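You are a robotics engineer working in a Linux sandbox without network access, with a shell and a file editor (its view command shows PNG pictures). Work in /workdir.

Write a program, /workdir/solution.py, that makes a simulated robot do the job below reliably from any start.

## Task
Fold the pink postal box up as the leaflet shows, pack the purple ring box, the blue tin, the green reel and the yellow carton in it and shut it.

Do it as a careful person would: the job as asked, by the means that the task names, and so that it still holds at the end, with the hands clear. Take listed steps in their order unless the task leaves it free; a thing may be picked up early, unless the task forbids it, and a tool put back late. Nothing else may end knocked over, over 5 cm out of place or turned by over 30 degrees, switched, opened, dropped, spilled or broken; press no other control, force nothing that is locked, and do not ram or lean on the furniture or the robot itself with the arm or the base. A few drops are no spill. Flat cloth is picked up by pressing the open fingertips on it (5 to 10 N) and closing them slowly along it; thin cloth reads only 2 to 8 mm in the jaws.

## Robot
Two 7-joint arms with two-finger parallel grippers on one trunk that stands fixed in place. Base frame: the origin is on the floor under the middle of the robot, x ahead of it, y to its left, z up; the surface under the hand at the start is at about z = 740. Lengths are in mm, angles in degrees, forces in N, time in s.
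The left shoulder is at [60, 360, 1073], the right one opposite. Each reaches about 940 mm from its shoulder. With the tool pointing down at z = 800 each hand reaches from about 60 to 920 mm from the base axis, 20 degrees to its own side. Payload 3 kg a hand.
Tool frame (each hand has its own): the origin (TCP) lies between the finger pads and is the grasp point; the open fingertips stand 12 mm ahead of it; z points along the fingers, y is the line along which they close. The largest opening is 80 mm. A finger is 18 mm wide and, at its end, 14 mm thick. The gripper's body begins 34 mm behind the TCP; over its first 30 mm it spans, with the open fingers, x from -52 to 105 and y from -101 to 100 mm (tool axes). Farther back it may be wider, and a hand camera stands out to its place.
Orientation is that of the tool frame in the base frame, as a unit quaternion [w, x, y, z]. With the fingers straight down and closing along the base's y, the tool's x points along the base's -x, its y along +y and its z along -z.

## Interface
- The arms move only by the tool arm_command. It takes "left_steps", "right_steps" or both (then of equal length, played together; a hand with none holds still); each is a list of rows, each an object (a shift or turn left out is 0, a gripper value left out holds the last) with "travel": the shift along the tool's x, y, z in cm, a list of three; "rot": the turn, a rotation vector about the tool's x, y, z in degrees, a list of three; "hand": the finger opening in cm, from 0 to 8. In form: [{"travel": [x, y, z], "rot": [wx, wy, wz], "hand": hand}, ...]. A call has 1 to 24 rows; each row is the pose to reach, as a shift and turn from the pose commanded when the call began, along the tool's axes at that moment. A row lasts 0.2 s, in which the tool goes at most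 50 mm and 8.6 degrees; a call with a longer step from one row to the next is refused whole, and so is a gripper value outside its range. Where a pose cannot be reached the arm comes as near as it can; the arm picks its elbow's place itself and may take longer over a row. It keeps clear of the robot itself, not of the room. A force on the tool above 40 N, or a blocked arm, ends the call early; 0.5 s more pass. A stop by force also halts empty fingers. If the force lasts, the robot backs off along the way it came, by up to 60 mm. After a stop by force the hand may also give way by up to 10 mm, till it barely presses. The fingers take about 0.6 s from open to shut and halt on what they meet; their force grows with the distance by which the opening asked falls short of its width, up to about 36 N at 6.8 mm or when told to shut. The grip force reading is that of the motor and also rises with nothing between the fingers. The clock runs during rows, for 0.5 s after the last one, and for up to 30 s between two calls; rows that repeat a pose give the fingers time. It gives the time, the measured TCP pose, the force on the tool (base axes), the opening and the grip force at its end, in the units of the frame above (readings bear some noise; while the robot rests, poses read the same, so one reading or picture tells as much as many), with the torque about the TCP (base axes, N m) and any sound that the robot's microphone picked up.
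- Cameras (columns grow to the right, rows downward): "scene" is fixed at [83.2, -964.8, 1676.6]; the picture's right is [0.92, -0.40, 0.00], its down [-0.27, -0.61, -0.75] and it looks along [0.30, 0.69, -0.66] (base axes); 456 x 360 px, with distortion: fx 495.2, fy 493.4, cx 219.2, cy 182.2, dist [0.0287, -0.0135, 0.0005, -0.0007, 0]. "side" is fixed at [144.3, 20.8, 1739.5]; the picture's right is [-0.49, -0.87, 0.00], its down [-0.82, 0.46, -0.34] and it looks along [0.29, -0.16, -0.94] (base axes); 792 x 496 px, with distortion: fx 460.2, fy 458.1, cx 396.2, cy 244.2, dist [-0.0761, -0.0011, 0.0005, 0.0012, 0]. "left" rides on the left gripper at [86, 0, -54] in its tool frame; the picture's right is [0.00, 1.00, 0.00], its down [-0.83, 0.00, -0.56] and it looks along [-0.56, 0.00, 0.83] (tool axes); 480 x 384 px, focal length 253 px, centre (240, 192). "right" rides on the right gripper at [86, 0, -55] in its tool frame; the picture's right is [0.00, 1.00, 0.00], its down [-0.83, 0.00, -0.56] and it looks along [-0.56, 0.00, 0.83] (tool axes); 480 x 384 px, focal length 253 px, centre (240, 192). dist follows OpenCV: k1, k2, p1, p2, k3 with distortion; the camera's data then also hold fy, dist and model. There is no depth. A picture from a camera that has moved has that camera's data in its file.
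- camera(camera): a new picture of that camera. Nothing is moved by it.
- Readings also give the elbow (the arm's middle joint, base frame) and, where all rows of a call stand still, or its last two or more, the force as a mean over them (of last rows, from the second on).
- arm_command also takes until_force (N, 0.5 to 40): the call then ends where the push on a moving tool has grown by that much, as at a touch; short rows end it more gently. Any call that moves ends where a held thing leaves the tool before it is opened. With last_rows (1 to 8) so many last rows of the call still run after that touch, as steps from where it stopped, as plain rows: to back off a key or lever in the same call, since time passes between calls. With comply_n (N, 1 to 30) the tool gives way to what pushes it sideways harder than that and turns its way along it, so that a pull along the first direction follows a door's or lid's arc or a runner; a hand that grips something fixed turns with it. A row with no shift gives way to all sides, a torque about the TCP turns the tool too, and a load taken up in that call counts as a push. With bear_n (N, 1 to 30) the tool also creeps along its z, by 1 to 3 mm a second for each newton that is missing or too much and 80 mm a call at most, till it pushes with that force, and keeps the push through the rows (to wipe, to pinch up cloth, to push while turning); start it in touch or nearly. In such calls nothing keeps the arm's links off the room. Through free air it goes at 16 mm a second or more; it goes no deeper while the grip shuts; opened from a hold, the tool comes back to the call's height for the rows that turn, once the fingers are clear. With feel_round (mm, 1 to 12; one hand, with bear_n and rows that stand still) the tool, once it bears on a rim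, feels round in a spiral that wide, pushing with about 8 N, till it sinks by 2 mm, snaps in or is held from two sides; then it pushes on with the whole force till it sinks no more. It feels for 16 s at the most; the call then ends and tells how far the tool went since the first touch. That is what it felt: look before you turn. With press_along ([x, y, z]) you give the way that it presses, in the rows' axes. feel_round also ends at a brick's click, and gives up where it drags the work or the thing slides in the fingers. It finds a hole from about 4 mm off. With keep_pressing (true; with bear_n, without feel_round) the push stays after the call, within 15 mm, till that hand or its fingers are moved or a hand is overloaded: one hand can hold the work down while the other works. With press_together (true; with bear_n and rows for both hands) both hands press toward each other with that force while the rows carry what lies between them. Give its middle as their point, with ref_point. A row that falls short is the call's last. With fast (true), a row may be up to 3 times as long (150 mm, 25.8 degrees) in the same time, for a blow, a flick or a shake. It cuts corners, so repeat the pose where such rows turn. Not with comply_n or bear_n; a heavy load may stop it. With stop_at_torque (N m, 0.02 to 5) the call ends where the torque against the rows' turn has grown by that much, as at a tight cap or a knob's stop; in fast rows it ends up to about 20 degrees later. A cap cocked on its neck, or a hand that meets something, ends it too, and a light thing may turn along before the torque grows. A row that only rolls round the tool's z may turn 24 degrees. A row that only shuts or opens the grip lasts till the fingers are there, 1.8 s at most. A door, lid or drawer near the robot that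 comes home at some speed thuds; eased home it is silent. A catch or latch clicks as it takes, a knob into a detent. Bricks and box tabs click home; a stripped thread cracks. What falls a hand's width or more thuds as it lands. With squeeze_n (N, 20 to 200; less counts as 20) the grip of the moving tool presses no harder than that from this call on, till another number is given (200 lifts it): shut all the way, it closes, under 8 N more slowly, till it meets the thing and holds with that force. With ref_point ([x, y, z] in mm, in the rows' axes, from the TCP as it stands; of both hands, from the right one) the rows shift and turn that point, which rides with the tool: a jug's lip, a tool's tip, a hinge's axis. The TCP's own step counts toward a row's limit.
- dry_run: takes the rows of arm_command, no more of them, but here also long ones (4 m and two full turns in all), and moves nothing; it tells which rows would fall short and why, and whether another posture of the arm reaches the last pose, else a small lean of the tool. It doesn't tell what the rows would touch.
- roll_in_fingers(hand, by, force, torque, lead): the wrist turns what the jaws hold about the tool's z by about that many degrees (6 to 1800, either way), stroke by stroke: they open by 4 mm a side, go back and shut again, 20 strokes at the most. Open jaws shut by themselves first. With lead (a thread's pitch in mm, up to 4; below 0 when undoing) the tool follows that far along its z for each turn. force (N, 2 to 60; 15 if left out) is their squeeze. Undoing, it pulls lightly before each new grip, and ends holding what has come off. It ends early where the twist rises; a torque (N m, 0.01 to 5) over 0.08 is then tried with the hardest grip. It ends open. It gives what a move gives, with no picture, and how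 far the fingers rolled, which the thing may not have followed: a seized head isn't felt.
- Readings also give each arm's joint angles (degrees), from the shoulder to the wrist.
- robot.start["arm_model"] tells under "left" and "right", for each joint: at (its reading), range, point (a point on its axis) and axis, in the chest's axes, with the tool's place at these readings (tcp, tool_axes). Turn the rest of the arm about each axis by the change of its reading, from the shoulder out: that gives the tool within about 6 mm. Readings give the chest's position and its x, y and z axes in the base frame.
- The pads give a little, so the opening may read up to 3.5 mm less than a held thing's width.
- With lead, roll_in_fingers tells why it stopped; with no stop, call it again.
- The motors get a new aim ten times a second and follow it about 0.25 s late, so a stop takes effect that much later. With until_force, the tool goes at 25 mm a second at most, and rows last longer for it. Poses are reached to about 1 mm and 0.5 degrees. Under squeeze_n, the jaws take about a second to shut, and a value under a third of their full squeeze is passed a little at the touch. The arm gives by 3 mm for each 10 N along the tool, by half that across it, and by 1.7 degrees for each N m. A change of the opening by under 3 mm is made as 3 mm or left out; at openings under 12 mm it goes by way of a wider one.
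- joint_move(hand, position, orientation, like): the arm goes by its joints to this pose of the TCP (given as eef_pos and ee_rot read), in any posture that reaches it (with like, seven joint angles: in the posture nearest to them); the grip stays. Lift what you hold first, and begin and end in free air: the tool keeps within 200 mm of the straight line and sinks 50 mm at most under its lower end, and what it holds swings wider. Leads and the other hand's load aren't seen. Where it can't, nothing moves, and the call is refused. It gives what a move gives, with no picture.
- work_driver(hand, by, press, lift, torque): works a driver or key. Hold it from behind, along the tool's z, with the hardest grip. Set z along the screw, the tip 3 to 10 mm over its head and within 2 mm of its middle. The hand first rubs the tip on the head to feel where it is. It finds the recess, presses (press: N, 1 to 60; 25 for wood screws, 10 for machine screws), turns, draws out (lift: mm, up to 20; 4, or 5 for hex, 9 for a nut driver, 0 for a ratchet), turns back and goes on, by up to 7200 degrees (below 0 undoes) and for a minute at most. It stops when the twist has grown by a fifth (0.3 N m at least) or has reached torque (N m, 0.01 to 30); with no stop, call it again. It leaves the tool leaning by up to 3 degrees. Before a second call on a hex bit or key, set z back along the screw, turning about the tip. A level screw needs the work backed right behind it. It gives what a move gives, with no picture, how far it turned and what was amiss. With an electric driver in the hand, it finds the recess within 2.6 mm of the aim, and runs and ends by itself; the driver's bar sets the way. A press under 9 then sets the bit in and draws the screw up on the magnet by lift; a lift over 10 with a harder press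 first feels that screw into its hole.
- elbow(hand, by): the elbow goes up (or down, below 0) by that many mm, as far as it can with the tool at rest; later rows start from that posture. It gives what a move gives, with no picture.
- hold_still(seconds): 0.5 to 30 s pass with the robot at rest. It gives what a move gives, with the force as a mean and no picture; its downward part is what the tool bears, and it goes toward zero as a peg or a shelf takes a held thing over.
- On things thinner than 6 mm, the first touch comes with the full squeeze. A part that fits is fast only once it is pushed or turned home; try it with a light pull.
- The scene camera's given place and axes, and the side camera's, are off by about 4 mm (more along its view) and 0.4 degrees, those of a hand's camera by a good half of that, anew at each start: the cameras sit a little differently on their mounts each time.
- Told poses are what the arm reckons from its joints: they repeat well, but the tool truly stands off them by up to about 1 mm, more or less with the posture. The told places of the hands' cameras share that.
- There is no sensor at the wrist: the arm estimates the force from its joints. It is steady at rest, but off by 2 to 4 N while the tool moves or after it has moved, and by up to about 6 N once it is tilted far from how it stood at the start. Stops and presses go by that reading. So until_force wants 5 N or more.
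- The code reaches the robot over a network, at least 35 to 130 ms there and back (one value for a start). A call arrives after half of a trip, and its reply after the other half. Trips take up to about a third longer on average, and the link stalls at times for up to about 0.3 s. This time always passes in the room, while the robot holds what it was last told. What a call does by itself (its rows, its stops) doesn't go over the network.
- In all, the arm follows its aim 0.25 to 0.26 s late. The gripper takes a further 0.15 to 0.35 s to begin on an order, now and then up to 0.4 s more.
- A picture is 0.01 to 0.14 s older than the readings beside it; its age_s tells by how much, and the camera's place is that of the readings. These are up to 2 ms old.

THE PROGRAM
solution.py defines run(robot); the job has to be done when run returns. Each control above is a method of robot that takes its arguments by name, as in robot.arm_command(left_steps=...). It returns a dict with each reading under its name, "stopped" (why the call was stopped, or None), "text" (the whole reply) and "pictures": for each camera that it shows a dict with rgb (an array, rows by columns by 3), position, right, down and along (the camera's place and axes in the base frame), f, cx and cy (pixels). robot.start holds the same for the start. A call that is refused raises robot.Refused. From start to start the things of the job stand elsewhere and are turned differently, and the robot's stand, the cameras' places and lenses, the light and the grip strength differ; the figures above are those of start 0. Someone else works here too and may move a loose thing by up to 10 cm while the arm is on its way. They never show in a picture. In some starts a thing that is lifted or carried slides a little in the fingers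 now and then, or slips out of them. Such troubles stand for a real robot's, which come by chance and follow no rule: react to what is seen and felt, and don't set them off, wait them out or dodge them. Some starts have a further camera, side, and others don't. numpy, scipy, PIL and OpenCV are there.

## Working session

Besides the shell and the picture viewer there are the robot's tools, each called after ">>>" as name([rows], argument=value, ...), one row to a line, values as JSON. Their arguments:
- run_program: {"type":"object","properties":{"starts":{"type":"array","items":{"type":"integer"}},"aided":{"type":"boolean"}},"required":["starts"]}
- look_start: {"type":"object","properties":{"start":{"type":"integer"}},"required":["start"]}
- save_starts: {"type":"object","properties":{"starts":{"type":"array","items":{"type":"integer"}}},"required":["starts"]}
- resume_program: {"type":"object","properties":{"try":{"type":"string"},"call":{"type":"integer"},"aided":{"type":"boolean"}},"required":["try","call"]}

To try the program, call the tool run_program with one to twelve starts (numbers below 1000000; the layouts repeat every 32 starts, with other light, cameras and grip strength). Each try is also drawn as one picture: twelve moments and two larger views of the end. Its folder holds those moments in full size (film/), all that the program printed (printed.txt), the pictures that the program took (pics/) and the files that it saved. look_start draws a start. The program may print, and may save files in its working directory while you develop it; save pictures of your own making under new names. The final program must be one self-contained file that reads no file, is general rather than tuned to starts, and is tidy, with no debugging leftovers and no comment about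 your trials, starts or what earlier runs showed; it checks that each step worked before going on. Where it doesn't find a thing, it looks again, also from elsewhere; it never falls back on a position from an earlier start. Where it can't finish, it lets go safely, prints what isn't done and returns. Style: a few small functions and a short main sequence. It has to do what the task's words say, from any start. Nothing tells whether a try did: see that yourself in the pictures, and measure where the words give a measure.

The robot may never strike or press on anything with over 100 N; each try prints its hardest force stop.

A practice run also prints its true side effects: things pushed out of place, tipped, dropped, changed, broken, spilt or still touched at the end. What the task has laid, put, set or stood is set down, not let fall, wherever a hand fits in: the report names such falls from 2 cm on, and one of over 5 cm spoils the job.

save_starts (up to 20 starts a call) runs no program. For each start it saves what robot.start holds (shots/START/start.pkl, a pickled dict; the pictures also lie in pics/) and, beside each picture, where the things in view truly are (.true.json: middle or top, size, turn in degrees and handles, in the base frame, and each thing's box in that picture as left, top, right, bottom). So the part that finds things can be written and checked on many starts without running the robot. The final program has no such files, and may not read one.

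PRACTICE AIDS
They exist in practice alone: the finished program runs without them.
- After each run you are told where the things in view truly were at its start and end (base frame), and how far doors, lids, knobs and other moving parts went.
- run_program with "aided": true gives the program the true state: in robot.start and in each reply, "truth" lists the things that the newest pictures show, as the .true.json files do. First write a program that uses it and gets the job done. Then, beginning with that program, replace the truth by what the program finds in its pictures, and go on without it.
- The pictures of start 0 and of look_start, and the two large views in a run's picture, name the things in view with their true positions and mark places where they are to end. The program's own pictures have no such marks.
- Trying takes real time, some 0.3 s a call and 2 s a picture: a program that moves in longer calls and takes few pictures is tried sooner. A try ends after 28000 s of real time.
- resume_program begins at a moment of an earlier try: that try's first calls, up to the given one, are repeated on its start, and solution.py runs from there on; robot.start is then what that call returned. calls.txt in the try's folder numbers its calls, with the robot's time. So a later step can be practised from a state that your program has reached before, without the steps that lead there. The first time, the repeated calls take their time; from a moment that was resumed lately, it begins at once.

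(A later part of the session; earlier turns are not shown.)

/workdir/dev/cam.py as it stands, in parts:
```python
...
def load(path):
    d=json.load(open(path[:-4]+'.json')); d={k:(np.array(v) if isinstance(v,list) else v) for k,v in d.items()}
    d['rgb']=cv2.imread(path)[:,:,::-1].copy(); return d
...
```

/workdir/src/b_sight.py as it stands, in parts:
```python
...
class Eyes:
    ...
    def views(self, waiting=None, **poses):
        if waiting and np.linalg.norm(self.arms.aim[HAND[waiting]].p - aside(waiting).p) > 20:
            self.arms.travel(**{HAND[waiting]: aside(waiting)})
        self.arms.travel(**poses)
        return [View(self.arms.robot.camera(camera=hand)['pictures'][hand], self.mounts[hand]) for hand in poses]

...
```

```bash
cd /workdir; cat src/d_pack.py src/e_job.py src/t_spy.py; cat dev/spy.sh dev/build.sh dev/last.sh
```

```text
# ---------------------------------------------------------------- packing

def side_of(place):
    return -1 if place.origin[1] > MIDDLE else 1


def stretch(place):
    """How far the nearer hand has to lean toward the robot to get at a place."""
    return np.clip((np.hypot(place.origin[0] - 60, abs(place.origin[1]) - 360) - 745) / 3, 0, 25)


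def grasp(name, places, either_way):
    """The frame of a grasp that keeps the fingers clear of the other things, and the width that it takes."""
    place, (length, width, _) = places[name], THINGS[name].size
    turns = range(0, 360, 15 if 2 * THINGS[name].corner == width else 90)
    grasps = [(place.sub(0, 0, a), length if a % 180 else width) for a in turns if either_way or length == width or a % 180]

    def merit(option):
        room = min([60] + [np.linalg.norm(option[0].at(0, y) - other.origin)
                           for y in (-45, 45) for other in places.values() if other is not place])
        return room - (wrap(option[0].yaw - 180 - 10 * side_of(place)) / 18) ** 2
    return max(grasps, key=merit)


def approach(arms, eyes, name, either_way):
    """Brings the nearer hand over a thing, following it if it has been moved; returns the hand and its grasp."""
    for _ in range(4):
        place = eyes.places[name]
        side, (start, _) = side_of(place), grasp(name, eyes.places, either_way)
        views = eyes.views(**{HAND[side]: start.pose((0, 0, 110), 0, stretch(place), grip=80)}, waiting=-side)
        if not eyes.spot(views, name):
            eyes.search([name])
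        elif np.linalg.norm(eyes.places[name].origin - place.origin) < 12:
            return HAND[side], *grasp(name, eyes.places, either_way)
    raise Trouble('I cannot get over the ' + name)


def pick_up(arms, hand, start, width, floor, lean):
    at = lambda z, speed, grip=None: start.pose((0, 0, z), 0, lean, grip=grip, speed=speed)
    arms.move(**{hand: [at(55, 25, width + (14 if floor else 24))]})
    if arms.move(**{hand: [at(floor + 5 + lean / 7, 5)]}, until_force=8):
        raise Trouble('a finger landed on something')
    if abs(arms.grip(hand, 0, squeeze_n=20) - width) > 5:
        raise Trouble('the thing is not in the fingers')


def set_down(arms, hand, route, floor, lean):
    """Carries a thing low along a route and lowers it by touch at the end; returns whether it got to the floor."""
    at = lambda frame, z, speed: frame.pose((0, 0, z + lean / 7), 0, lean, speed=speed)
    for frame, height in route:
        arms.travel(height, 30, **{hand: at(frame, height, 30)})
    arms.move(**{hand: [at(frame, floor + 12, 5), at(frame, floor + 3.5, 2)]}, until_force=7)
    return arms.measured(hand).p[2] < at(frame, floor + 19, None).p[2]


def clearance(place, blank, bench):
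    """How far a place is from where the blank will be slid, turned and folded."""
    gaps = [abs(place.origin[1] - MIDDLE) - 255]
    for k in np.linspace(0.2, 1, 5):
        x, y, _ = (place.origin - (1 - k) * blank.at(0, 53) - k * bench.at(0, 20)) @ blank.R
        gaps.append(np.hypot(max(abs(x) - 140, 0), max(abs(y) - 215, 0)))
    return min(gaps)


def park(arms, eyes, name):
    """Moves a thing to a free place beside the room that the folding needs."""
    hand, start, width = approach(arms, eyes, name, True)

    def merit(spot):
        room = [110, 35 + clearance(spot, eyes.frame, bench(eyes)), 35 + clearance(spot, eyes.frame, eyes.frame.sub(0, 33))]
        room += [np.linalg.norm(spot.origin - place.origin) for other, place in eyes.places.items() if other != name]
        return min(room) - np.linalg.norm(spot.origin - start.origin) / 50
    side = -1 if hand == 'left' else 1
    spot = max((Frame(eyes.edge + x, MIDDLE - side * y, 180) for x in range(70, 271, 50) for y in (325, 385)), key=merit)
    pick_up(arms, hand, start, width, 0, stretch(start))
    set_down(arms, hand, [(spot.sub(0, 0, 0 if width == THINGS[name].size[0] else 90 * side), 45)], 0, stretch(start))
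    let_go(arms, hand, width + 9)
    eyes.places[name] = spot


def put_in(arms, eyes, name):
    """Puts a thing in its place in the box, or back where it was if that place is blocked."""
    if stretch(eyes.places[name]) > 5:
        return park(arms, eyes, name)
    hand, start, width = approach(arms, eyes, name, False)
    frame, (x, y) = eyes.frame, THINGS[name].slot
    across, along, _ = (start.origin - frame.origin) @ frame.R
    floor = 3 * (abs(across) < 95 and abs(along) < 65)
    route = [(start, 45), *[(frame.sub(np.sign(across) * 240, y, 270), 45)] * (abs(across) > 240), (frame.sub(x, y, 270), 62)]
    pick_up(arms, hand, start, width, floor, 0)
    if not set_down(arms, hand, route[1:], 3, 0):
        set_down(arms, hand, [(frame, 62) for frame, _ in route[-2::-1]], floor, 0)
    let_go(arms, hand, width + 9)


# ---------------------------------------------------------------- the job

def bench(eyes):
    """Where the blank is folded."""
    return Frame(eyes.edge + 175, MIDDLE, -90)


def lies_at(eyes, goal, distance):
    return np.linalg.norm(eyes.frame.origin - goal.origin) < distance and abs(wrap(eyes.frame.yaw - goal.yaw)) < 4


def placed(frame):
    return {'x': frame.origin[0], 'y': frame.origin[1], 'yaw': frame.yaw}


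def repeat(arms, action, look, done, tries=3):
    """Acts and looks till the pictures show it done."""
    for attempt in range(tries + 1):
        if done():
            return
        if attempt < tries:
            try:
                action()
            except Trouble as trouble:
                print('Drawing back:', trouble)
                withdraw(arms)
            look()
    raise Trouble(f'it is not right after {tries} tries')


def fold(arms, eyes, action, expected, least):
    """Repeats an action till the first of the hinges that it works on stands at the least angle."""
    name = next(iter(expected))
    repeat(arms, action, lambda: eyes.look(expected), lambda: eyes.box[name] >= least)


def make_room(arms, eyes):
    eyes.survey()
    for name in THINGS:
        repeat(arms, lambda: park(arms, eyes, name), lambda: eyes.search([name]),
               lambda: clearance(eyes.places[name], eyes.frame, bench(eyes)) > 38 and stretch(eyes.places[name]) < 5, 4)


def place_blank(arms, eyes):
    eyes.look()
    for _ in range(3):
        repeat(arms, lambda: slide_blank(arms, eyes.frame, bench(eyes)), lambda: eyes.look(placed(bench(eyes)), True),
               lambda: lies_at(eyes, bench(eyes), 12), 8)
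        if eyes.calibrate() and lies_at(eyes, bench(eyes), 16):
            return
    raise Trouble('the views of the blank disagree')


def fold_sides(arms, eyes):
    for side, hand in HAND.items():
        fold(arms, eyes, lambda: lift_side(arms, eyes.frame, side), {hand + ' side': 22}, 12)
    for side, hand in HAND.items():
        fold(arms, eyes, lambda: crease_side(arms, eyes.frame, side, 134), {hand + ' side': 78}, 70)


def tuck_ears(arms, eyes):
    walls = lambda: {side: eyes.box[hand + ' side'] for side, hand in HAND.items()}
    for side, hand in HAND.items():
        ears = {-1: hand + ' front ear', 1: hand + ' back ear'}
        open_ends = lambda: [end for end, ear in ears.items() if eyes.box[ear] < 75]
        repeat(arms, lambda: fold_ears(arms, eyes.frame, side, open_ends(), walls()),
               lambda: eyes.look({'left side': 76, 'right side': 76, **dict.fromkeys(ears.values(), 88)}), lambda: not open_ends())
    fold(arms, eyes, lambda: square_sides(arms, eyes.frame), {'right side': 78, 'left side': 78}, 75)


def fold_front(arms, eyes):
    def roll():
        frame = eyes.frame
        arms.travel(right=aside(1))
        held = pinch_side(arms, frame, -1, 25, 15, eyes.box['left side'])
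        if eyes.box['front'] < 12:
            tip_forward(arms, frame, held)
        (sweep_front if eyes.box['top'] + eyes.box['inner'] < 75 else gather_front)(arms, frame)
        pinch_front(arms, frame)
        let_go(arms, 'left')
        seat_tabs(arms, frame)
    fold(arms, eyes, roll, {'front': 90, 'top': 85, 'inner': 95, 'left side': 89, 'right side': 89}, 82)
    eyes.box.update({'front': 89.5, 'top': 85, 'inner': 95, 'left side': 89.5, 'right side': 89.5})


def fold_back(arms, eyes):
    goal = Frame(np.clip(500, eyes.edge + 75, eyes.edge + 120), MIDDLE, -90)

    def tip():
        if eyes.box['base'] > 8:
            stand_tray(arms, eyes.frame, eyes.box['base'])
            eyes.look({'base': 0, 'back': eyes.box['base']})
        crease_back(arms, eyes.frame, goal)
    repeat(arms, tip, lambda: eyes.look({'base': 35, 'back': 0, **placed(goal)}),
           lambda: eyes.box['base'] > 27 and lies_at(eyes, goal, 25))
    eyes.box['back'] = 0


def fold_flap(arms, eyes):
    tops = iter((128, 134, 140))
    fold(arms, eyes, lambda: lift_flap(arms, eyes.frame), {'flap': 22, 'base': 35}, 12)
    fold(arms, eyes, lambda: crease_flap(arms, eyes.frame, next(tops)), {'flap': 64, 'base': 35}, 56)


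def fold_wings(arms, eyes):
    for side, hand in HAND.items():
        fold(arms, eyes, lambda: lift_wing(arms, eyes.frame, side), {hand + ' wing': 17, 'base': 35}, 12)
    for side, hand in HAND.items():
        fold(arms, eyes, lambda: crease_wing(arms, eyes.frame, side, 172), {hand + ' wing': 94, 'base': 35}, 87)


def pack(arms, eyes):
    def packed(name):
        return np.linalg.norm(eyes.places[name].origin - eyes.frame.at(*THINGS[name].slot)) < 8

    def look(name):
        eyes.look({'back': eyes.box['back']})
        peek = eyes.frame.pose((-10, 40, 150), 270, -15, grip=80)
        if not eyes.spot(eyes.views(left=peek, waiting=1), name):
            eyes.search([name])
    repeat(arms, lambda: stand_tray(arms, eyes.frame, eyes.box['base']), lambda: eyes.look({'base': 0, 'back': 33}),
           lambda: eyes.box['base'] < 6)
    eyes.box['base'] = 0
    for name in THINGS:
        repeat(arms, lambda: put_in(arms, eyes, name), lambda: look(name), lambda: packed(name), 5)


def shut(arms, eyes):
    goal = Frame(max(eyes.edge + 115, 500), MIDDLE, 0)

    def close():
        repeat(arms, lambda: turn_tray(arms, eyes.frame, goal), lambda: eyes.look({'back': 33, **placed(goal)}),
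               lambda: lies_at(eyes, goal, 30))
        shut_lid(arms, eyes.frame, eyes.box['back'])
    repeat(arms, close, lambda: eyes.look({'back': 88, 'lid': 93, 'flap': 85}),
           lambda: eyes.box['back'] > 82 and eyes.box['back'] + eyes.box['lid'] > 174)


STEPS = {'make room': make_room, 'lay the blank square': place_blank, 'fold the sides': fold_sides,
         'fold the ears': tuck_ears, 'roll the front wall': fold_front, 'fold the back wall': fold_back,
         'fold the flap': fold_flap, 'fold the wings': fold_wings, 'pack the things': pack, 'shut the lid': shut}


def run(robot):
    arms = Arms(robot)
    eyes, todo = Eyes(arms), list(STEPS)
    try:
        while todo:
            STEPS[todo[0]](arms, eyes)
            todo.pop(0)
        print('The box is folded, packed and shut.')
    except (Trouble, robot.Refused) as trouble:
        print(f'Not done: {", ".join(todo)} ({trouble}).')
        with suppress(Trouble, robot.Refused):
            withdraw(arms)

np.set_printoptions(suppress=True,linewidth=200,precision=1)
import pickle,traceback
T={}; LOG=[]; JL=[]
class Spy:
    def __init__(s,r): s.r=r; s.start=r.start; s.Refused=r.Refused; s.n=0; s.pics=[]
    def __getattr__(s,n):
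        def f(**k):
            r=getattr(s.r,n)(**k); s.n+=1
            ex=[l for l in r['text'].split('\n') if l.strip() and not l.startswith(('time','left_','right_','chest','stops so','left joints','right joints','hardest'))] if n=='arm_command' else []
            ex=[l for l in ex if 'as much as was asked' not in l and 'bear_n' not in k and not('until_force' in k and 'limit' not in l and 'left the' not in l)]
            if n!='camera':
                JL.append((s.n,n,r['left_eef_pos'],r['left_joint angles'],r['left_elbow'],r['right_eef_pos'],r['right_joint angles'],r['right_elbow']))
                if r['left_elbow'][1]>425 or r['right_elbow'][1]<-470: print(' #%d'%s.n,'elbows',r['left_elbow'][1],r['right_elbow'][1])
            else: pickle.dump(JL,open('joints.pkl','wb'))
            if ex: print(' #%d'%s.n,re.sub(r'\(the readings.*|; the commanded.*','',' | '.join(ex))[:130])
            for t in r.get('truth') or []: T[t['name'].replace('pink postal box','').strip() or 'box']=dict(t,n=s.n)
            return r
        return f
TN={'back':'back wall','flap':'lid flap','front':'front wall','top':'wall top','inner':'inner wall','left wing':'left lid wing','right wing':'right lid wing'}
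LONG={'ring box':'purple ring box','tin':'blue tin','reel':'green reel','carton':'yellow carton'}
SH=lambda k:''.join(w[0] for w in k.split()) if ' ' in k else k
def truth_box(N):
    if 'box' not in N: return {}
    tilt=N['box']['tilt']; b={k:N[TN.get(k,k)]['now']-(tilt if k=='back' else 0) for k in PANELS if 'now' in N.get(TN.get(k,k),{})}; b['base']=tilt
    P=[];Q=[]
    for n,q in (('box',(0,0)),('left side',(-96.5,0)),('right side',(96.5,0)),('front wall',(0,-66.5)),('back wall',(0,66.5))):
        if n in N: P.append(N[n].get('pivot',N[n]['centre'])); Q.append(q)
    if len(P)>1:
        P=np.array(P)[:,:2];Q=np.array(Q,float); Q[:,1]=66.5+(Q[:,1]-66.5)*np.cos(np.radians(tilt)); p=P-P.mean(0); q=Q-Q.mean(0)
        b['yaw']=np.degrees(np.arctan2((q[:,0]*p[:,1]-q[:,1]*p[:,0]).sum(),(p*q).sum())); b['x'],b['y']=P.mean(0)-turn(Z,b['yaw'])[:2,:2]@Q.mean(0)
    return b
_look,_views,_spot,_fit,_cal=Eyes.look,Eyes.views,Eyes.spot,fit_box,Eyes.calibrate
Q=[]
def fit_box(*a): r=_fit(*a); Q.append(r[1]); return r
def views(self,waiting=None,**poses):
    v=_views(self,waiting,**poses); n=self.arms.robot.n
    LOG.append(([f.name for f in traceback.extract_stack()][-5:-1],n,list(poses),{k:t for k,t in T.items() if t['n']>n-len(poses)},dict(edge=self.edge,box=dict(self.box or {}),mounts={h:m.copy() for h,m in self.mounts.items()},places={k:(*p.origin[:2],p.yaw) for k,p in self.places.items()})))
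    pickle.dump(LOG,open('views.pkl','wb')); return v
def look(self,expected=(),*a):
    Q.clear()
    try: return _look(self,expected,*a)
    finally:
        b=self.box; t=truth_box(LOG[-1][3]); n=self.arms.robot.n
        s='#%d %d %d %d'%(n,round(b['x']),round(b['y']),round(wrap(b['yaw'])))
        if 'x' in t:
            e=(b['x']-t['x'],b['y']-t['y'],wrap(b['yaw']-t['yaw']))
            if np.hypot(*e[:2])>1.8 or abs(e[2])>.9: s+=' ERR %.1f %.1f %.1f'%e
        if min(Q)<.86: s+=' q'+','.join('%.2f'%q for q in Q)
        for k in PANELS:
            bad=k in t and abs(b[k]-t[k])>3.5
            if bad and (k in expected or abs(b[k]-t[k])>7): s+=' %s%d/%d'%(SH(k),round(b[k]),round(t[k]))
            elif k in expected and abs(b[k]-look.A.get(k,0))>2.5: s+=' %s%d'%(SH(k),round(b[k]))
        look.A=dict(b); print(s)
        pickle.dump(dict(edge=self.edge,box=self.box,mounts=self.mounts,places={k:(*p.origin[:2],p.yaw) for k,p in self.places.items()}),open('state%d.pkl'%n,'wb'))
look.A={}
def spot(self,views,name):
    ok=_spot(self,views,name); t=T.get(LONG[name])
    if ok and t and t['n']>self.arms.robot.n-2:
        e=self.places[name].origin[:2]-t['centre'][:2]
        if np.hypot(*e)>(3 if len(views)==1 else 6): print(' #%d'%self.arms.robot.n,name,'off',e)
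    elif not ok: print(' #%d'%self.arms.robot.n,name,'unseen')
    return ok
Eyes.look,Eyes.views,Eyes.spot=look,views,spot
_run=run
def run(robot): _run(Spy(robot))
#!/bin/bash
# spy.sh [-] : solution with truth logging; with '-', stdin is appended
cd /workdir; cat src/a_motion.py src/b_sight.py src/c_fold.py src/d_pack.py src/e_job.py src/t_spy.py $1 > solution.py
#!/bin/bash
cd /workdir; cat src/a_motion.py src/b_sight.py src/c_fold.py src/d_pack.py src/e_job.py > solution.py
d=$(ls -d /workdir/runs/* | tail -1); cat $d/printed.txt
```

```bash
cd /workdir; bash dev/spy.sh; python -c "import solution"
```

```text
(no output)
```

>>> run_program(starts=[21,13], aided=true)

```text
start 21: the program crashed; ended at 764 s after 283 calls; force stops 0; side effects: none; picture: runs/084_start21/film.png
truly, at the start (base frame, mm): pink postal box middle [452.0, -53.0, 741.0], turned -123.0 degrees; purple ring box middle [601.0, 225.0, 755.0], turned -172.0 degrees; pink postal box inside top [453.0, -54.0, 743.0], turned -123.0 degrees; blue tin middle [713.0, 70.0, 751.0], turned 21.0 degrees; green reel middle [375.0, -304.0, 750.0], turned 24.0 degrees; yellow carton middle [499.0, -426.0, 751.0], turned -107.0 degrees; pink postal box right back ear middle [462.0, -200.0, 741.0], turned to 0.0 degrees (shut 90.0, open 0.0); pink postal box right lid wing middle [539.0, -238.0, 741.0], turned to 0.0 degrees (shut 90.0, open 0.0); pink postal box right side middle [388.0, -152.0, 741.0], turned to 0.0 degrees (shut 90.0, open 0.0); pink postal box left front ear middle [440.0, 95.0, 741.0], turned to -0.0 degrees (shut 90.0, open 0.0); pink postal box lid middle [596.0, -146.0, 741.0], turned to -0.0 degrees (shut 90.0, open 0.0); pink postal box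 back wall middle [526.0, -101.0, 741.0], turned to -0.0 degrees (shut 90.0, open 0.0); pink postal box left side middle [516.0, 46.0, 741.0], turned to 0.0 degrees (shut 90.0, open 0.0); pink postal box lid flap middle [662.0, -189.0, 741.0], turned to 0.0 degrees (shut 90.0, open 0.0); pink postal box left back ear middle [590.0, -2.0, 741.0], turned to 0.0 degrees (shut 90.0, open 0.0); pink postal box right front ear middle [312.0, -103.0, 741.0], turned to -0.0 degrees (shut 90.0, open 0.0)
truly, at the end (base frame, mm): pink postal box middle [422.0, -38.0, 741.0], turned -90.0 degrees; purple ring box middle [570.0, 345.0, 755.0], turned 180.0 degrees; pink postal box inside top [424.0, -38.0, 743.0], turned -90.0 degrees; blue tin middle [418.0, 344.0, 751.0], turned 34.0 degrees; green reel middle [372.0, -425.0, 750.0], turned 11.0 degrees; yellow carton middle [499.0, -426.0, 751.0], turned -107.0 degrees; pink postal box left lid wing middle [569.0, 52.0, 815.0], turned to 93.3 degrees (shut 90.0, open 0.0); pink postal box right lid wing middle [568.0, -129.0, 815.0], turned to 95.2 degrees (shut 90.0, open 0.0); pink postal box right side middle [421.0, -134.0, 763.0], turned to 89.1 degrees (shut 90.0, open 0.0); pink postal box left back ear middle [487.0, 34.0, 763.0], turned to 88.4 degrees (shut 90.0, open 0.0); pink postal box left side middle [423.0, 59.0, 763.0], turned to 90.1 degrees (shut 90.0, open 0.0); pink postal box right back ear middle [486.0, -111.0, 763.0], turned to 87.9 degrees (shut 90.0, open 0.0); yellow bead stock jar middle [920.0, 370.0, 794.0], turned -99.0 degrees; pink postal box right front ear middle [358.0, -107.0, 763.0], turned to 89.5 degrees (shut 90.0, open 0.0); pink postal box lid flap middle [623.0, -39.0, 851.0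], turned to 67.2 degrees (shut 90.0, open 0.0); pink postal box lid middle [575.0, -39.0, 800.0], turned to -0.1 degrees (shut 90.0, open 0.0)
truly, parts that move: pink postal box right back ear turns from 90 (shut) to 0 (open) degrees: 0 at the start, 0 to 153.2 on the way, 87.9 at the end; pink postal box right lid wing turns from 90 (shut) to 0 (open) degrees: 0 at the start, 0 to 166.8 on the way, 95.2 at the end; pink postal box right side turns from 90 (shut) to 0 (open) degrees: 0 at the start, 0 to 133 on the way, 89.1 at the end; pink postal box left front ear turns from 90 (shut) to 0 (open) degrees: -0 at the start, -0 to 153.1 on the way, 89.5 at the end; pink postal box lid turns from 90 (shut) to 0 (open) degrees: -0 at the start, -0.1 to 2.8 on the way, -0.1 at the end; pink postal box back wall turns from 90 (shut) to 0 (open) degrees: -0 at the start, -0.2 to 82.5 on the way, 34.1 at the end; pink postal box left side turns from 90 (shut) to 0 (open) degrees: 0 at the start, 0 to 133.4 on the way, 90.1 at the end; pink postal box lid flap turns from 90 (shut) to 0 (open) degrees: 0 at the start, 0 to 121.3 on the way, 67.2 at the end
 #3 tin unseen
#9 452 -55 -123 ERR -0.3 -2.1 -0.1 q0.78
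Drawing back: a finger landed on something
#65 452 -55 -123 ERR -0.2 -2.1 -0.1
#75 473 -41 -91 ERR -0.1 -2.0 0.1
#87 473 -41 -91 ERR -0.3 -1.8 0.1
#96 474 -40 -92 ls23
#105 474 -39 -92 rs23
#115 475 -39 -92 ls77
#125 475 -39 -92 rs77
#144 475 -39 -92 ls73 lfe90 lbe90
#162 475 -39 -93 ls77 rs71 rfe89 rbe90
#167 475 -38 -93 rs76
 #178 stopped in row 23 (right hand): the held thing left the tool
 #184 heard: click, click
#191 476 -38 -93 front91 top95/90 inner95/89 ls89 rs88
#206 422 -39 -90 base36
#217 421 -37 -91 flap24
#228 422 -38 -91 flap67
#237 422 -38 -91 lw23
#246 422 -37 -91 rw22
#255 422 -38 -91 lw94
#268 422 -38 -91 rw96
#280 422 -38 -91 base1 back34
Traceback (most recent call last):
  File "solution.py", line 1082, in run
    def run(robot): _run(Spy(robot))
                    ~~~~^^^^^^^^^^^^
  File "solution.py", line 1010, in run
    STEPS[todo[0]](arms, eyes)
    ~~~~~~~~~~~~~~^^^^^^^^^^^^
  File "solution.py", line 986, in pack
    repeat(arms, lambda: put_in(arms, eyes, name), lambda: look(name), lambda: packed(name), 5)
    ~~~~~~^^^^^^^^^^^^^^^^^^^^^^^^^^^^^^^^^^^^^^^^^^^^^^^^^^^^^^^^^^^^^^^^^^^^^^^^^^^^^^^^^^^^^
  File "solution.py", line 884, in repeat
    action()
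    ~~~~~~^^
  File "solution.py", line 986, in <lambda>
    repeat(arms, lambda: put_in(arms, eyes, name), lambda: look(name), lambda: packed(name), 5)
                         ~~~~~~^^^^^^^^^^^^^^^^^^
  File "solution.py", line 855, in put_in
    route = [(start, 45), *[(frame.sub(np.sign(across) * 240, y, 270), 45)] * (abs(across) > 240), (frame.sub(x, y, 270), 62)]
                           ~~~~~~~~~~~~~~~~~~~~~~~~~~~~~~~~~~~~~~~~~~~~~~~~~^~~~~~~~~~~~~~~~~~~~~
TypeError: can't multiply sequence by non-int of type 'numpy.bool'

start 13: the program crashed; ended at 844 s after 332 calls; force stops 2, the hardest at 40 N; side effects: none; picture: runs/084_start13/film.png
truly, at the start (base frame, mm): pink postal box middle [707.0, -173.0, 741.0], turned 49.0 degrees; purple ring box middle [695.0, 125.0, 755.0], turned 155.0 degrees; pink postal box inside top [705.0, -172.0, 743.0], turned 49.0 degrees; blue tin middle [719.0, 204.0, 751.0], turned 45.0 degrees; green reel middle [628.0, -411.0, 750.0], turned 49.0 degrees; yellow carton middle [539.0, -349.0, 751.0], turned 173.0 degrees; pink postal box lid flap middle [517.0, -10.0, 741.0], turned to 0.0 degrees (shut 90.0, open 0.0); pink postal box left back ear middle [563.0, -205.0, 741.0], turned to 0.0 degrees (shut 90.0, open 0.0); pink postal box right lid wing middle [645.0, 22.0, 741.0], turned to 0.0 degrees (shut 90.0, open 0.0); pink postal box left lid wing middle [504.0, -141.0, 741.0], turned to 0.0 degrees (shut 90.0, open 0.0); pink postal box lid middle [577.0, -61.0, 741.0], turned to -0.0 degrees (shut 90.0, open 0.0); pink postal box left side middle [629.0, -263.0, 741.0], turned to 0.0 degrees (shut 90.0, open 0.0); pink postal box right back ear middle [717.0, -27.0, 741.0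], turned to 0.0 degrees (shut 90.0, open 0.0); pink postal box back wall middle [640.0, -115.0, 741.0], turned to -0.0 degrees (shut 90.0, open 0.0); pink postal box left front ear middle [698.0, -321.0, 741.0], turned to -0.0 degrees (shut 90.0, open 0.0); pink postal box right side middle [784.0, -84.0, 741.0], turned to 0.0 degrees (shut 90.0, open 0.0)
truly, at the end (base frame, mm): pink postal box middle [537.0, -39.0, 741.0], turned -91.0 degrees; purple ring box middle [677.0, 345.0, 755.0], turned 90.0 degrees; pink postal box inside top [538.0, -39.0, 743.0], turned -91.0 degrees; blue tin middle [526.0, 345.0, 751.0], turned 55.0 degrees; green reel middle [628.0, -411.0, 750.0], turned 49.0 degrees; yellow carton middle [539.0, -349.0, 751.0], turned 173.0 degrees; pink postal box left lid wing middle [681.0, 49.0, 819.0], turned to 94.5 degrees (shut 90.0, open 0.0); pink postal box right side middle [535.0, -136.0, 763.0], turned to 89.0 degrees (shut 90.0, open 0.0); pink postal box left side middle [538.0, 57.0, 763.0], turned to 90.3 degrees (shut 90.0, open 0.0); pink postal box left back ear middle [602.0, 32.0, 763.0], turned to 87.1 degrees (shut 90.0, open 0.0); pink postal box right front ear middle [472.0, -108.0, 763.0], turned to 89.5 degrees (shut 90.0, open 0.0); pink postal box right lid wing middle [678.0, -133.0, 819.0], turned to 93.7 degrees (shut 90.0, open 0.0); pink postal box right back ear middle [600.0, -113.0, 763.0], turned to 86.5 degrees (shut 90.0, open 0.0); pink postal box wall top middle [473.0, -38.0, 785.0], turned to 88.3 degrees (shut 90.0, open 0.0); pink postal box left front ear middle [475.0, 31.0, 763.0], turned to 89.6 degrees (shut 90.0, open 0.0); pink postal box inner wall middle [477.0, -38.0, 764.0], turned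 to 90.7 degrees (shut 90.0, open 0.0)
truly, parts that move: pink postal box lid flap turns from 90 (shut) to 0 (open) degrees: 0 at the start, 0 to 122.1 on the way, 67.3 at the end; pink postal box left back ear turns from 90 (shut) to 0 (open) degrees: 0 at the start, -0.7 to 150.5 on the way, 87.1 at the end; pink postal box right lid wing turns from 90 (shut) to 0 (open) degrees: 0 at the start, 0 to 166.1 on the way, 93.7 at the end; pink postal box left lid wing turns from 90 (shut) to 0 (open) degrees: 0 at the start, 0 to 167.6 on the way, 94.5 at the end; pink postal box lid turns from 90 (shut) to 0 (open) degrees: -0 at the start, -0.1 to 1.7 on the way, -0.1 at the end; pink postal box left side turns from 90 (shut) to 0 (open) degrees: 0 at the start, 0 to 134.5 on the way, 90.3 at the end; pink postal box right back ear turns from 90 (shut) to 0 (open) degrees: 0 at the start, -0.3 to 151 on the way, 86.5 at the end; pink postal box back wall turns from 90 (shut) to 0 (open) degrees: -0 at the start, -0.5 to 83.4 on the way, 36.9 at the end
e commanded pose is now the measured one
#61 655 -94 14
Drawing back: stopped in row 9 (left hand): the force on the tool passed its limit at 40 N (the readings are from after the stop); the commanded pose is now the measured one
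#73 660 -93 10
#83 605 -54 -81 ERR 0.6 -2.1 0.2
#94 632 -40 -89 ERR 1.1 -1.9 -0.0
#104 632 -40 -89 ERR 0.9 -1.8 -0.1
#113 632 -41 -89 ls21
#122 633 -40 -90 rs23
#132 634 -40 -89 ls79
#142 635 -40 -89 rs79
#160 636 -38 -90 ls74 lfe88 lbe88
#177 636 -39 -90 ls77 rs74 rfe86 rbe89
#182 635 -40 -90 rs79
 #187 stopped in row 8 (left hand): the held thing left the tool
Drawing back: stopped in row 8 (left hand): the held thing left the tool; the commanded pose is now the measured one
#193 620 -45 -89 inner5
 #209 heard: click, click
#216 620 -47 -89 front90 top96/88 inner95/91 ls89 rs88
#231 537 -41 -90 back36
#247 536 -41 -90 base39 back0
 #251 right hand out of reach, approached as far as the arm can: row 7 (row 7: the arm is stretched; short by 4.0 mm and 2.0 degrees)
Drawing back: a pose is out of reach
#260 535 -39 -91 flap17
#271 534 -38 -91 flap66
#282 535 -39 -91 lw22
#293 535 -39 -91 rw23
#304 536 -38 -91 lw95
#315 536 -38 -91 rw95
#327 537 -40 -91 base1 back37
Traceback (most recent call last):
  File "solution.py", line 1082, in run
    def run(robot): _run(Spy(robot))
                    ~~~~^^^^^^^^^^^^
  File "solution.py", line 1010, in run
    STEPS[todo[0]](arms, eyes)
    ~~~~~~~~~~~~~~^^^^^^^^^^^^
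  File "solution.py", line 986, in pack
    repeat(arms, lambda: put_in(arms, eyes, name), lambda: look(name), lambda: packed(name), 5)
    ~~~~~~^^^^^^^^^^^^^^^^^^^^^^^^^^^^^^^^^^^^^^^^^^^^^^^^^^^^^^^^^^^^^^^^^^^^^^^^^^^^^^^^^^^^^
  File "solution.py", line 884, in repeat
    action()
    ~~~~~~^^
  File "solution.py", line 986, in <lambda>
    repeat(arms, lambda: put_in(arms, eyes, name), lambda: look(name), lambda: packed(name), 5)
                         ~~~~~~^^^^^^^^^^^^^^^^^^
  File "solution.py", line 855, in put_in
    route = [(start, 45), *[(frame.sub(np.sign(across) * 240, y, 270), 45)] * (abs(across) > 240), (frame.sub(x, y, 270), 62)]
                           ~~~~~~~~~~~~~~~~~~~~~~~~~~~~~~~~~~~~~~~~~~~~~~~~~^~~~~~~~~~~~~~~~~~~~~
TypeError: can't multiply sequence by non-int of type 'numpy.bool'
```

```bash
cd /workdir; head -30 runs/084_start13/printed.txt; sed -n 1,66p runs/084_start21/calls.txt | cut -c1-150 | awk 'NR%1==0' | head -70
```

```text
 #3 tin unseen
#9 707 -175 49
#43 707 -175 49
#50 698 -84 49
Drawing back: stopped in row 23 (left hand): the force on the tool passed its limit at 40 N (the readings are from after the stop); the commanded pose is now the measured one
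#61 655 -94 14
Drawing back: stopped in row 9 (left hand): the force on the tool passed its limit at 40 N (the readings are from after the stop); the commanded pose is now the measured one
#73 660 -93 10
#83 605 -54 -81 ERR 0.6 -2.1 0.2
#94 632 -40 -89 ERR 1.1 -1.9 -0.0
#104 632 -40 -89 ERR 0.9 -1.8 -0.1
#113 632 -41 -89 ls21
#122 633 -40 -90 rs23
#132 634 -40 -89 ls79
#142 635 -40 -89 rs79
#160 636 -38 -90 ls74 lfe88 lbe88
#177 636 -39 -90 ls77 rs74 rfe86 rbe89
#182 635 -40 -90 rs79
 #187 stopped in row 8 (left hand): the held thing left the tool
Drawing back: stopped in row 8 (left hand): the held thing left the tool; the commanded pose is now the measured one
#193 620 -45 -89 inner5
 #209 heard: click, click
#216 620 -47 -89 front90 top96/88 inner95/91 ls89 rs88
#231 537 -41 -90 back36
#247 536 -41 -90 base39 back0
 #251 right hand out of reach, approached as far as the arm can: row 7 (row 7: the arm is stretched; short by 4.0 mm and 2.0 degrees)
Drawing back: a pose is out of reach
#260 535 -39 -91 flap17
#271 534 -38 -91 flap66
#282 535 -39 -91 lw22
1 2.4 s arm_command
2 2.5 s camera
3 2.7 s camera
4 5.5 s arm_command
5 5.7 s camera
6 5.8 s camera
7 12.8 s arm_command
8 13.0 s camera
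9 13.1 s camera
10 17.1 s arm_command
11 21.9 s arm_command
12 22.1 s camera
13 23.4 s arm_command
14 26.1 s arm_command
15 28.5 s arm_command
16 31.3 s arm_command
17 34.4 s arm_command
18 35.6 s arm_command
19 37.1 s arm_command
20 41.5 s arm_command
21 41.6 s camera
22 41.8 s camera
23 45.2 s arm_command
24 48.9 s arm_command
25 49.1 s camera
26 50.6 s arm_command
27 53.0 s arm_command
28 54.5 s arm_command
29 55.9 s arm_command
30 60.4 s arm_command
31 60.5 s camera
32 60.7 s camera
33 61.8 s arm_command
34 63.2 s joint_move
35 66.4 s arm_command
36 70.3 s arm_command
37 70.4 s camera
38 71.8 s arm_command
39 74.4 s arm_command
40 77.3 s arm_command
41 82.1 s arm_command
42 85.2 s arm_command
43 86.7 s arm_command
44 88.1 s arm_command
45 92.4 s arm_command
46 92.5 s camera
47 92.7 s camera
48 95.9 s arm_command
49 99.6 s arm_command
50 99.7 s camera
51 101.6 s arm_command
52 104.2 s arm_command
53 106.8 s arm_command
54 109.8 s arm_command
55 113.1 s arm_command
56 114.5 s arm_command
57 116.0 s arm_command
58 120.6 s arm_command
59 120.8 s camera
60 120.9 s camera
61 121.9 s arm_command
62 123.6 s joint_move
63 128.2 s arm_command
64 128.3 s camera
65 128.5 s camera
66 130.0 s arm_command
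```

View /workdir/runs/084_start13/film.png

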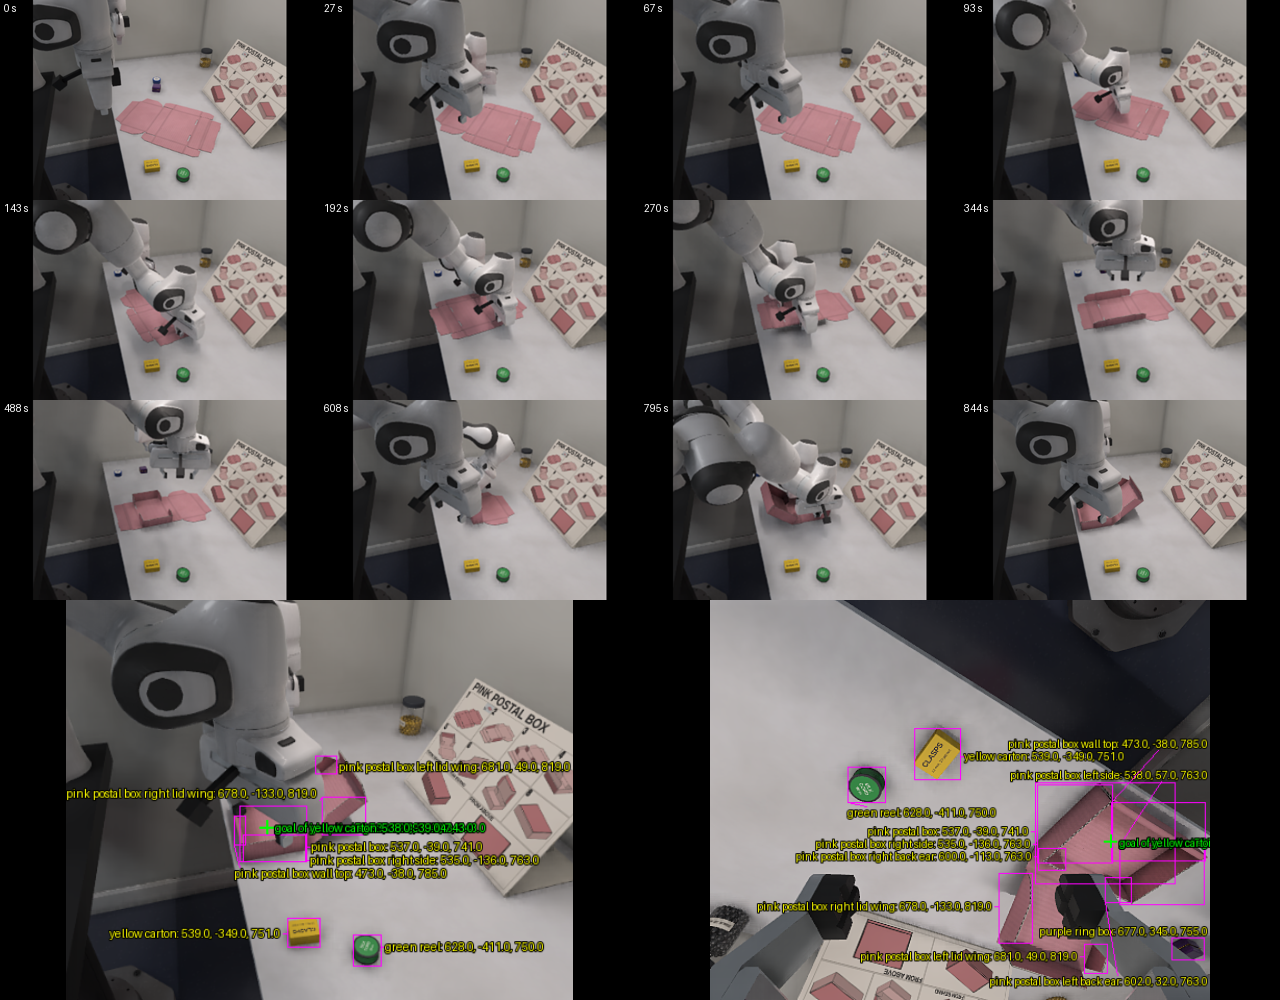

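```bash
cd /workdir; cat dev/jl.py; python dev/jl.py 084_start13 50 75; python dev/jl.py 084_start13 182 200; python dev/jl.py 084_start21 22 32; ls runs/084_start13 runs/084_start13/film
```

```text
import pickle,numpy as np,sys
J=pickle.load(open(sys.argv[1]+'/joints.pkl','rb')); a,b=int(sys.argv[2]),int(sys.argv[3])
f=lambda v:' '.join('%4d'%round(x) for x in v)
for j in J:
    if a<=j[0]<=b: print('%3d'%j[0],j[1][:3],f(j[2]),':',f(j[3]),':',f(j[4][1:2]),'|',f(j[5]),':',f(j[6]),':',f(j[7][1:2]))
runs/084_start13:
calls.txt
film
film.png
joints.pkl
pics
printed.txt
solution.py
state104.pkl
state113.pkl
state122.pkl
state132.pkl
state142.pkl
state160.pkl
state177.pkl
state182.pkl
state193.pkl
state216.pkl
state231.pkl
state247.pkl
state260.pkl
state271.pkl
state282.pkl
state293.pkl
state304.pkl
state315.pkl
state327.pkl
state43.pkl
state50.pkl
state61.pkl
state73.pkl
state83.pkl
state9.pkl
state94.pkl
views.pkl

runs/084_start13/film:
00_0s.png
01_27s.png
02_67s.png
03_93s.png
04_143s.png
05_192s.png
06_270s.png
07_344s.png
08_488s.png
09_608s.png
10_795s.png
11_844s.pngTraceback (most recent call last):
  File "/workdir/dev/jl.py", line 2, in <module>
    J=pickle.load(open(sys.argv[1]+'/joints.pkl','rb')); a,b=int(sys.argv[2]),int(sys.argv[3])
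                  ~~~~^^^^^^^^^^^^^^^^^^^^^^^^^^^^^^^^
FileNotFoundError: [Errno 2] No such file or directory: '084_start13/joints.pkl'
Traceback (most recent call last):
  File "/workdir/dev/jl.py", line 2, in <module>
    J=pickle.load(open(sys.argv[1]+'/joints.pkl','rb')); a,b=int(sys.argv[2]),int(sys.argv[3])
                  ~~~~^^^^^^^^^^^^^^^^^^^^^^^^^^^^^^^^
FileNotFoundError: [Errno 2] No such file or directory: '084_start13/joints.pkl'
Traceback (most recent call last):
  File "/workdir/dev/jl.py", line 2, in <module>
    J=pickle.load(open(sys.argv[1]+'/joints.pkl','rb')); a,b=int(sys.argv[2]),int(sys.argv[3])
                  ~~~~^^^^^^^^^^^^^^^^^^^^^^^^^^^^^^^^
FileNotFoundError: [Errno 2] No such file or directory: '084_start21/joints.pkl'
```

```bash
cd /workdir; python dev/jl.py runs/084_start13 50 75; python dev/jl.py runs/084_start13 182 200; python dev/jl.py runs/084_start21 22 32; python dev/jl.py runs/084_start13 247 256; python - <<'E'
import pickle
for r,ns in (('084_start21',(25,32)),):
    for v in pickle.load(open(f'runs/{r}/views.pkl','rb')):
        if v[1]<62: print(v[0],v[1],v[2],{k:t['centre'] for k,t in v[3].items() if 'tin' in k or 'ring' in k or 'reel' in k},{k:[round(x) for x in p] for k,p in v[4]['places'].items()})
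E
```

```text
 51 arm  509   79  854 :   35   18   -3  132    1   31   78 :  263 |  801 -174  854 :   10   55    6   67   -6   59  -30 : -297
 52 arm  509   79  772 :   34   29   -2  130    2   21   78 :  234 |  801 -175  772 :   11   63    5   64   -6   53  -30 : -294
 53 arm  509   79  755 :   34   32   -2  129    3   19   77 :  228 |  801 -174  755 :   11   65    5   62   -6   52  -30 : -293
 54 arm  621  154  755 :   14   39    6  114   -8   27   33 :  288 |  689 -227  756 :   14   44   -2  104    2   31    4 : -296
 55 arm  621  154  755 :   14   39    6  114   -8   27   33 :  288 |  689 -227  756 :   14   44   -2  104    2   31    4 : -296
 56 arm  621  154  814 :   13   31    7  116   -6   33   32 :  296 |  689 -227  756 :   14   44   -2  104    2   31    4 : -296
 57 arm  621  154  814 :   13   31    7  116   -6   33   32 :  296 |  689 -227  756 :   14   44   -2  104    2   31    4 : -296
 58 arm  621  154  814 :   13   31    7  116   -6   33   32 :  296 |  689 -227  815 :   14   37   -2  106    2   36    4 : -301
 59 arm  636  105  992 :    4   18   21  108   -4   52  -44 :  319 |  637 -186  991 :    5   13   11  115    1   50  -54 : -330
 62 arm  637  105  991 :    4   18   21  108   -4   52  -44 :  319 |  637 -186  991 :    5   13   11  115    1   50  -54 : -330
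 63 joi  636  105  992 :   20   17    3  108    3   52  -48 :  296 |  636 -186  991 :    5   13   11  115    1   50  -54 : -330
 64 arm  595  149  770 :   29   34   -7  120    8   26   46 :  249 |  690 -227  771 :   11   42    1  104   -2   34  -16 : -308
 65 arm  596  149  755 :   29   37   -6  119    9   24   45 :  246 |  690 -227  755 :   11   44    1  103   -2   32  -16 : -307
 66 arm  621  153  756 :   26   39   -5  114    7   27   40 :  252 |  690 -227  756 :   12   44    0  104   -1   32  -12 : -304
 67 arm  621  153  755 :   26   39   -5  114    8   27   40 :  252 |  690 -227  756 :   12   44    0  104   -1   32  -12 : -304
 68 arm  621  152  815 :   27   31   -6  116    6   33   41 :  262 |  690 -227  756 :   12   44    0  104   -1   32  -12 : -304
 69 arm  621  152  815 :   27   31   -6  116    6   33   41 :  262 |  690 -227  756 :   12   44    0  104   -1   32  -12 : -304
 70 arm  621  152  815 :   27   31   -6  116    6   33   41 :  262 |  689 -228  815 :   11   37    1  106   -1   36  -12 : -309
 71 arm  636  105  992 :   16   17    8  109    1   51  -47 :  301 |  636 -186  992 :    4   13   12  115    1   50  -54 : -331
 74 arm  522   71  854 :   31   20    1  128   -1   32   80 :  264 |  792 -162  854 :   12   53    4   70   -4   58  -30 : -290
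 75 arm  522   71  772 :   33   31   -1  126    1   23   79 :  234 |  792 -162  771 :   13   62    4   66   -4   52  -30 : -285
183 arm  638  106  991 :   27   17   -4  108    5   52  -50 :  286 |  479 -349 1002 :   12  -17  -11  148   -4   48  -25 : -378
184 arm  679   61  829 :   19   50    7   78    0   66 -156 :  255 |  479 -348 1002 :   12  -17  -10  148   -4   48  -25 : -378
185 arm  663   57  770 :   19   54    8   80    0   60 -155 :  249 |  479 -348 1002 :   12  -17  -10  148   -4   48  -25 : -378
186 arm  663   57  770 :   19   54    8   80    0   60 -155 :  249 |  479 -348 1002 :   12  -17  -10  148   -4   48  -25 : -378
187 arm  632   57  817 :   37   35   -9  116  -16   14 -135 :  223 |  479 -348 1002 :   12  -17  -10  148   -4   48  -25 : -378
188 arm  632   57  818 :   37   35   -9  116  -16   14 -135 :  223 |  479 -348 1002 :   12  -17  -10  148   -4   48  -25 : -378
189 arm  612   58  874 :   37   25   -9  121  -17   19 -135 :  243 |  479 -348 1002 :   12  -17  -10  148   -4   48  -25 : -378
190 arm  685  106  993 :   38   26  -19   97   13   57  -56 :  254 |  684 -184  994 :   25   20  -11  104    8   54  -60 : -296
191 arm  685  107  993 :   38   26  -19   97   13   57  -56 :  254 |  684 -184  992 :   25   21  -11  104    8   54  -60 : -295
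194 arm  685  107  992 :   38   26  -19   97   13   57  -56 :  254 |  479 -349 1002 :   12  -17  -11  148   -4   48  -25 : -378
195 arm  662   58  831 :   25   47    0   83    7   64 -158 :  239 |  479 -348 1002 :   12  -17  -11  148   -4   48  -25 : -378
196 arm  645   52  772 :   25   51    1   85    7   58 -157 :  232 |  479 -348 1002 :   12  -17  -11  148   -4   48  -25 : -378
197 arm  645   52  772 :   25   50    1   85    7   58 -157 :  232 |  479 -348 1002 :   12  -17  -11  148   -4   48  -25 : -378
198 arm  646   52  774 :   25   50    2   86    6   57 -157 :  234 |  479 -348 1002 :   12  -17  -10  148   -4   48  -25 : -378
199 arm  646   52  774 :   25   50    2   86    6   57 -157 :  234 |  412 -104  772 :   36   21    0  148   -2   11  -54 : -249
200 arm  646   53  773 :   25   50    2   86    6   57 -156 :  234 |  496 -103  828 :   30   18    1  136   -1   25  -60 : -271
 23 arm  524  220 1081 :   10    2    4  112    5   87   13 :  337 |  480 -350 1002 :   -9  -17   11  148    4   49  -32 : -343
 24 arm  712   69  862 :   20   43    5   86   -5   51   22 :  259 |  480 -350 1002 :   -9  -17   11  148    4   49  -31 : -343
 26 arm  715   68  807 :   19   49    7   84   -7   47   13 :  257 |  480 -350 1002 :   -9  -17   11  148    4   49  -31 : -343
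 27 arm  715   69  775 :   19   53    6   83   -7   44   14 :  253 |  480 -350 1002 :   -9  -17   11  148    4   49  -31 : -343
 28 arm  715   69  775 :   19   53    6   83   -7   44   14 :  253 |  480 -350 1002 :   -9  -17   11  148    4   49  -31 : -343
 29 arm  715   68  835 :   19   46    7   85   -7   49   13 :  260 |  480 -350 1002 :   -9  -17   11  148    4   49  -31 : -343
 30 arm  525  221 1081 :    8    2    6  112    5   87   13 :  338 |  524 -219 1081 :   -5    2   20  112    4   87   14 : -340
248 arm  708    9  844 :   21   46    6   86   18   41  -78 :  249 |  824  -90  845 :   20   68    0   44   -2   65  -70 : -251
249 arm  708    9  757 :   18   57   11   83   13   35  -77 :  252 |  822  -92  754 :   20   83    0   30   -1   64  -70 : -251
250 arm  708    8  757 :   18   57   11   82   13   35  -78 :  252 |  803  -93  781 :    5   64   24   68  -37   43  -51 : -302
251 arm  708    8  757 :   18   57   11   82   13   35  -78 :  252 |  828  -91  767 :   12   85   25   28  -29   66  -65 : -257
252 arm  708    8  757 :   18   57   11   82   13   35  -78 :  252 |  829  -91  767 :   12   84   25   28  -29   66  -65 : -257
253 arm  708   28  806 :   15   49   12   88   13   37  -78 :  267 |  829  -91  766 :   12   84   25   28  -29   66  -65 : -257
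254 arm  708   28  805 :   15   49   12   88   13   37  -78 :  267 |  829  -91  766 :   12   84   25   28  -29   66  -65 : -257
255 arm  708   28  805 :   15   49   12   88   13   37  -78 :  267 |  823  -91  825 :    8   71   26   47  -30   63  -61 : -281
256 arm  708   28  937 :   14   37   12   89   12   48  -74 :  281 |  823  -91  936 :    7   62   28   46  -27   72  -62 : -282
['make_room', 'survey', 'search', 'pair'] 3 ['left', 'right'] {'purple ring box': [601.0, 225.0, 755.0], 'blue tin': [713.0, 70.0, 751.0], 'green reel': [375.0, -304.0, 750.0]} {}
['make_room', 'survey', 'search', 'pair'] 6 ['left', 'right'] {'purple ring box': [601.0, 225.0, 755.0], 'blue tin': [713.0, 70.0, 751.0], 'green reel': [375.0, -304.0, 750.0]} {'ring box': [601, 222, 9], 'reel': [371, -302, 3], 'carton': [496, -425, 72]}
['survey', 'look', 'look', 'pair'] 9 ['left', 'right'] {'purple ring box': [601.0, 225.0, 755.0], 'blue tin': [713.0, 70.0, 751.0], 'green reel': [375.0, -304.0, 750.0]} {'ring box': [601, 222, 9], 'reel': [371, -302, 3], 'carton': [496, -425, 72], 'tin': [712, 69, -5]}
['repeat', '<lambda>', 'park', 'approach'] 12 ['left'] {'purple ring box': [601.0, 225.0, 755.0], 'blue tin': [713.0, 70.0, 751.0], 'green reel': [375.0, -304.0, 750.0]} {'ring box': [601, 222, 9], 'reel': [371, -302, 3], 'carton': [496, -425, 72], 'tin': [712, 69, -5]}
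['repeat', '<lambda>', 'search', 'pair'] 22 ['left', 'right'] {'purple ring box': [570.0, 345.0, 755.0], 'blue tin': [713.0, 70.0, 751.0], 'green reel': [375.0, -304.0, 750.0]} {'ring box': [570, 345, 180], 'reel': [371, -302, 3], 'carton': [496, -425, 72], 'tin': [712, 69, -5]}
['repeat', '<lambda>', 'park', 'approach'] 25 ['left'] {'purple ring box': [570.0, 345.0, 755.0], 'blue tin': [713.0, 70.0, 751.0], 'green reel': [375.0, -304.0, 750.0]} {'ring box': [572, 345, 1], 'reel': [371, -302, 3], 'carton': [496, -425, 72], 'tin': [712, 69, -5]}
['repeat', '<lambda>', 'search', 'pair'] 32 ['left', 'right'] {'purple ring box': [570.0, 345.0, 755.0], 'blue tin': [729.0, 124.0, 751.0], 'green reel': [375.0, -304.0, 750.0]} {'ring box': [572, 345, 1], 'reel': [371, -302, 3], 'carton': [496, -425, 72], 'tin': [715, 69, 1]}
['repeat', '<lambda>', 'park', 'approach'] 37 ['left'] {'purple ring box': [570.0, 345.0, 755.0], 'blue tin': [729.0, 124.0, 751.0], 'green reel': [375.0, -304.0, 750.0]} {'ring box': [572, 345, 1], 'reel': [371, -302, 3], 'carton': [496, -425, 72], 'tin': [731, 123, 63]}
['repeat', '<lambda>', 'search', 'pair'] 47 ['left', 'right'] {'purple ring box': [570.0, 345.0, 755.0], 'blue tin': [418.0, 344.0, 751.0], 'green reel': [375.0, -304.0, 750.0]} {'ring box': [572, 345, 1], 'reel': [371, -302, 3], 'carton': [496, -425, 72], 'tin': [420, 345, 180]}
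['repeat', '<lambda>', 'park', 'approach'] 50 ['right'] {'purple ring box': [570.0, 345.0, 755.0], 'blue tin': [418.0, 344.0, 751.0], 'green reel': [375.0, -304.0, 750.0]} {'ring box': [572, 345, 1], 'reel': [371, -302, 3], 'carton': [496, -425, 72], 'tin': [419, 344, 19]}
['repeat', '<lambda>', 'search', 'pair'] 60 ['left', 'right'] {'purple ring box': [570.0, 345.0, 755.0], 'blue tin': [418.0, 344.0, 751.0], 'green reel': [372.0, -425.0, 750.0]} {'ring box': [572, 345, 1], 'reel': [370, -425, 180], 'carton': [496, -425, 72], 'tin': [419, 344, 19]}
```

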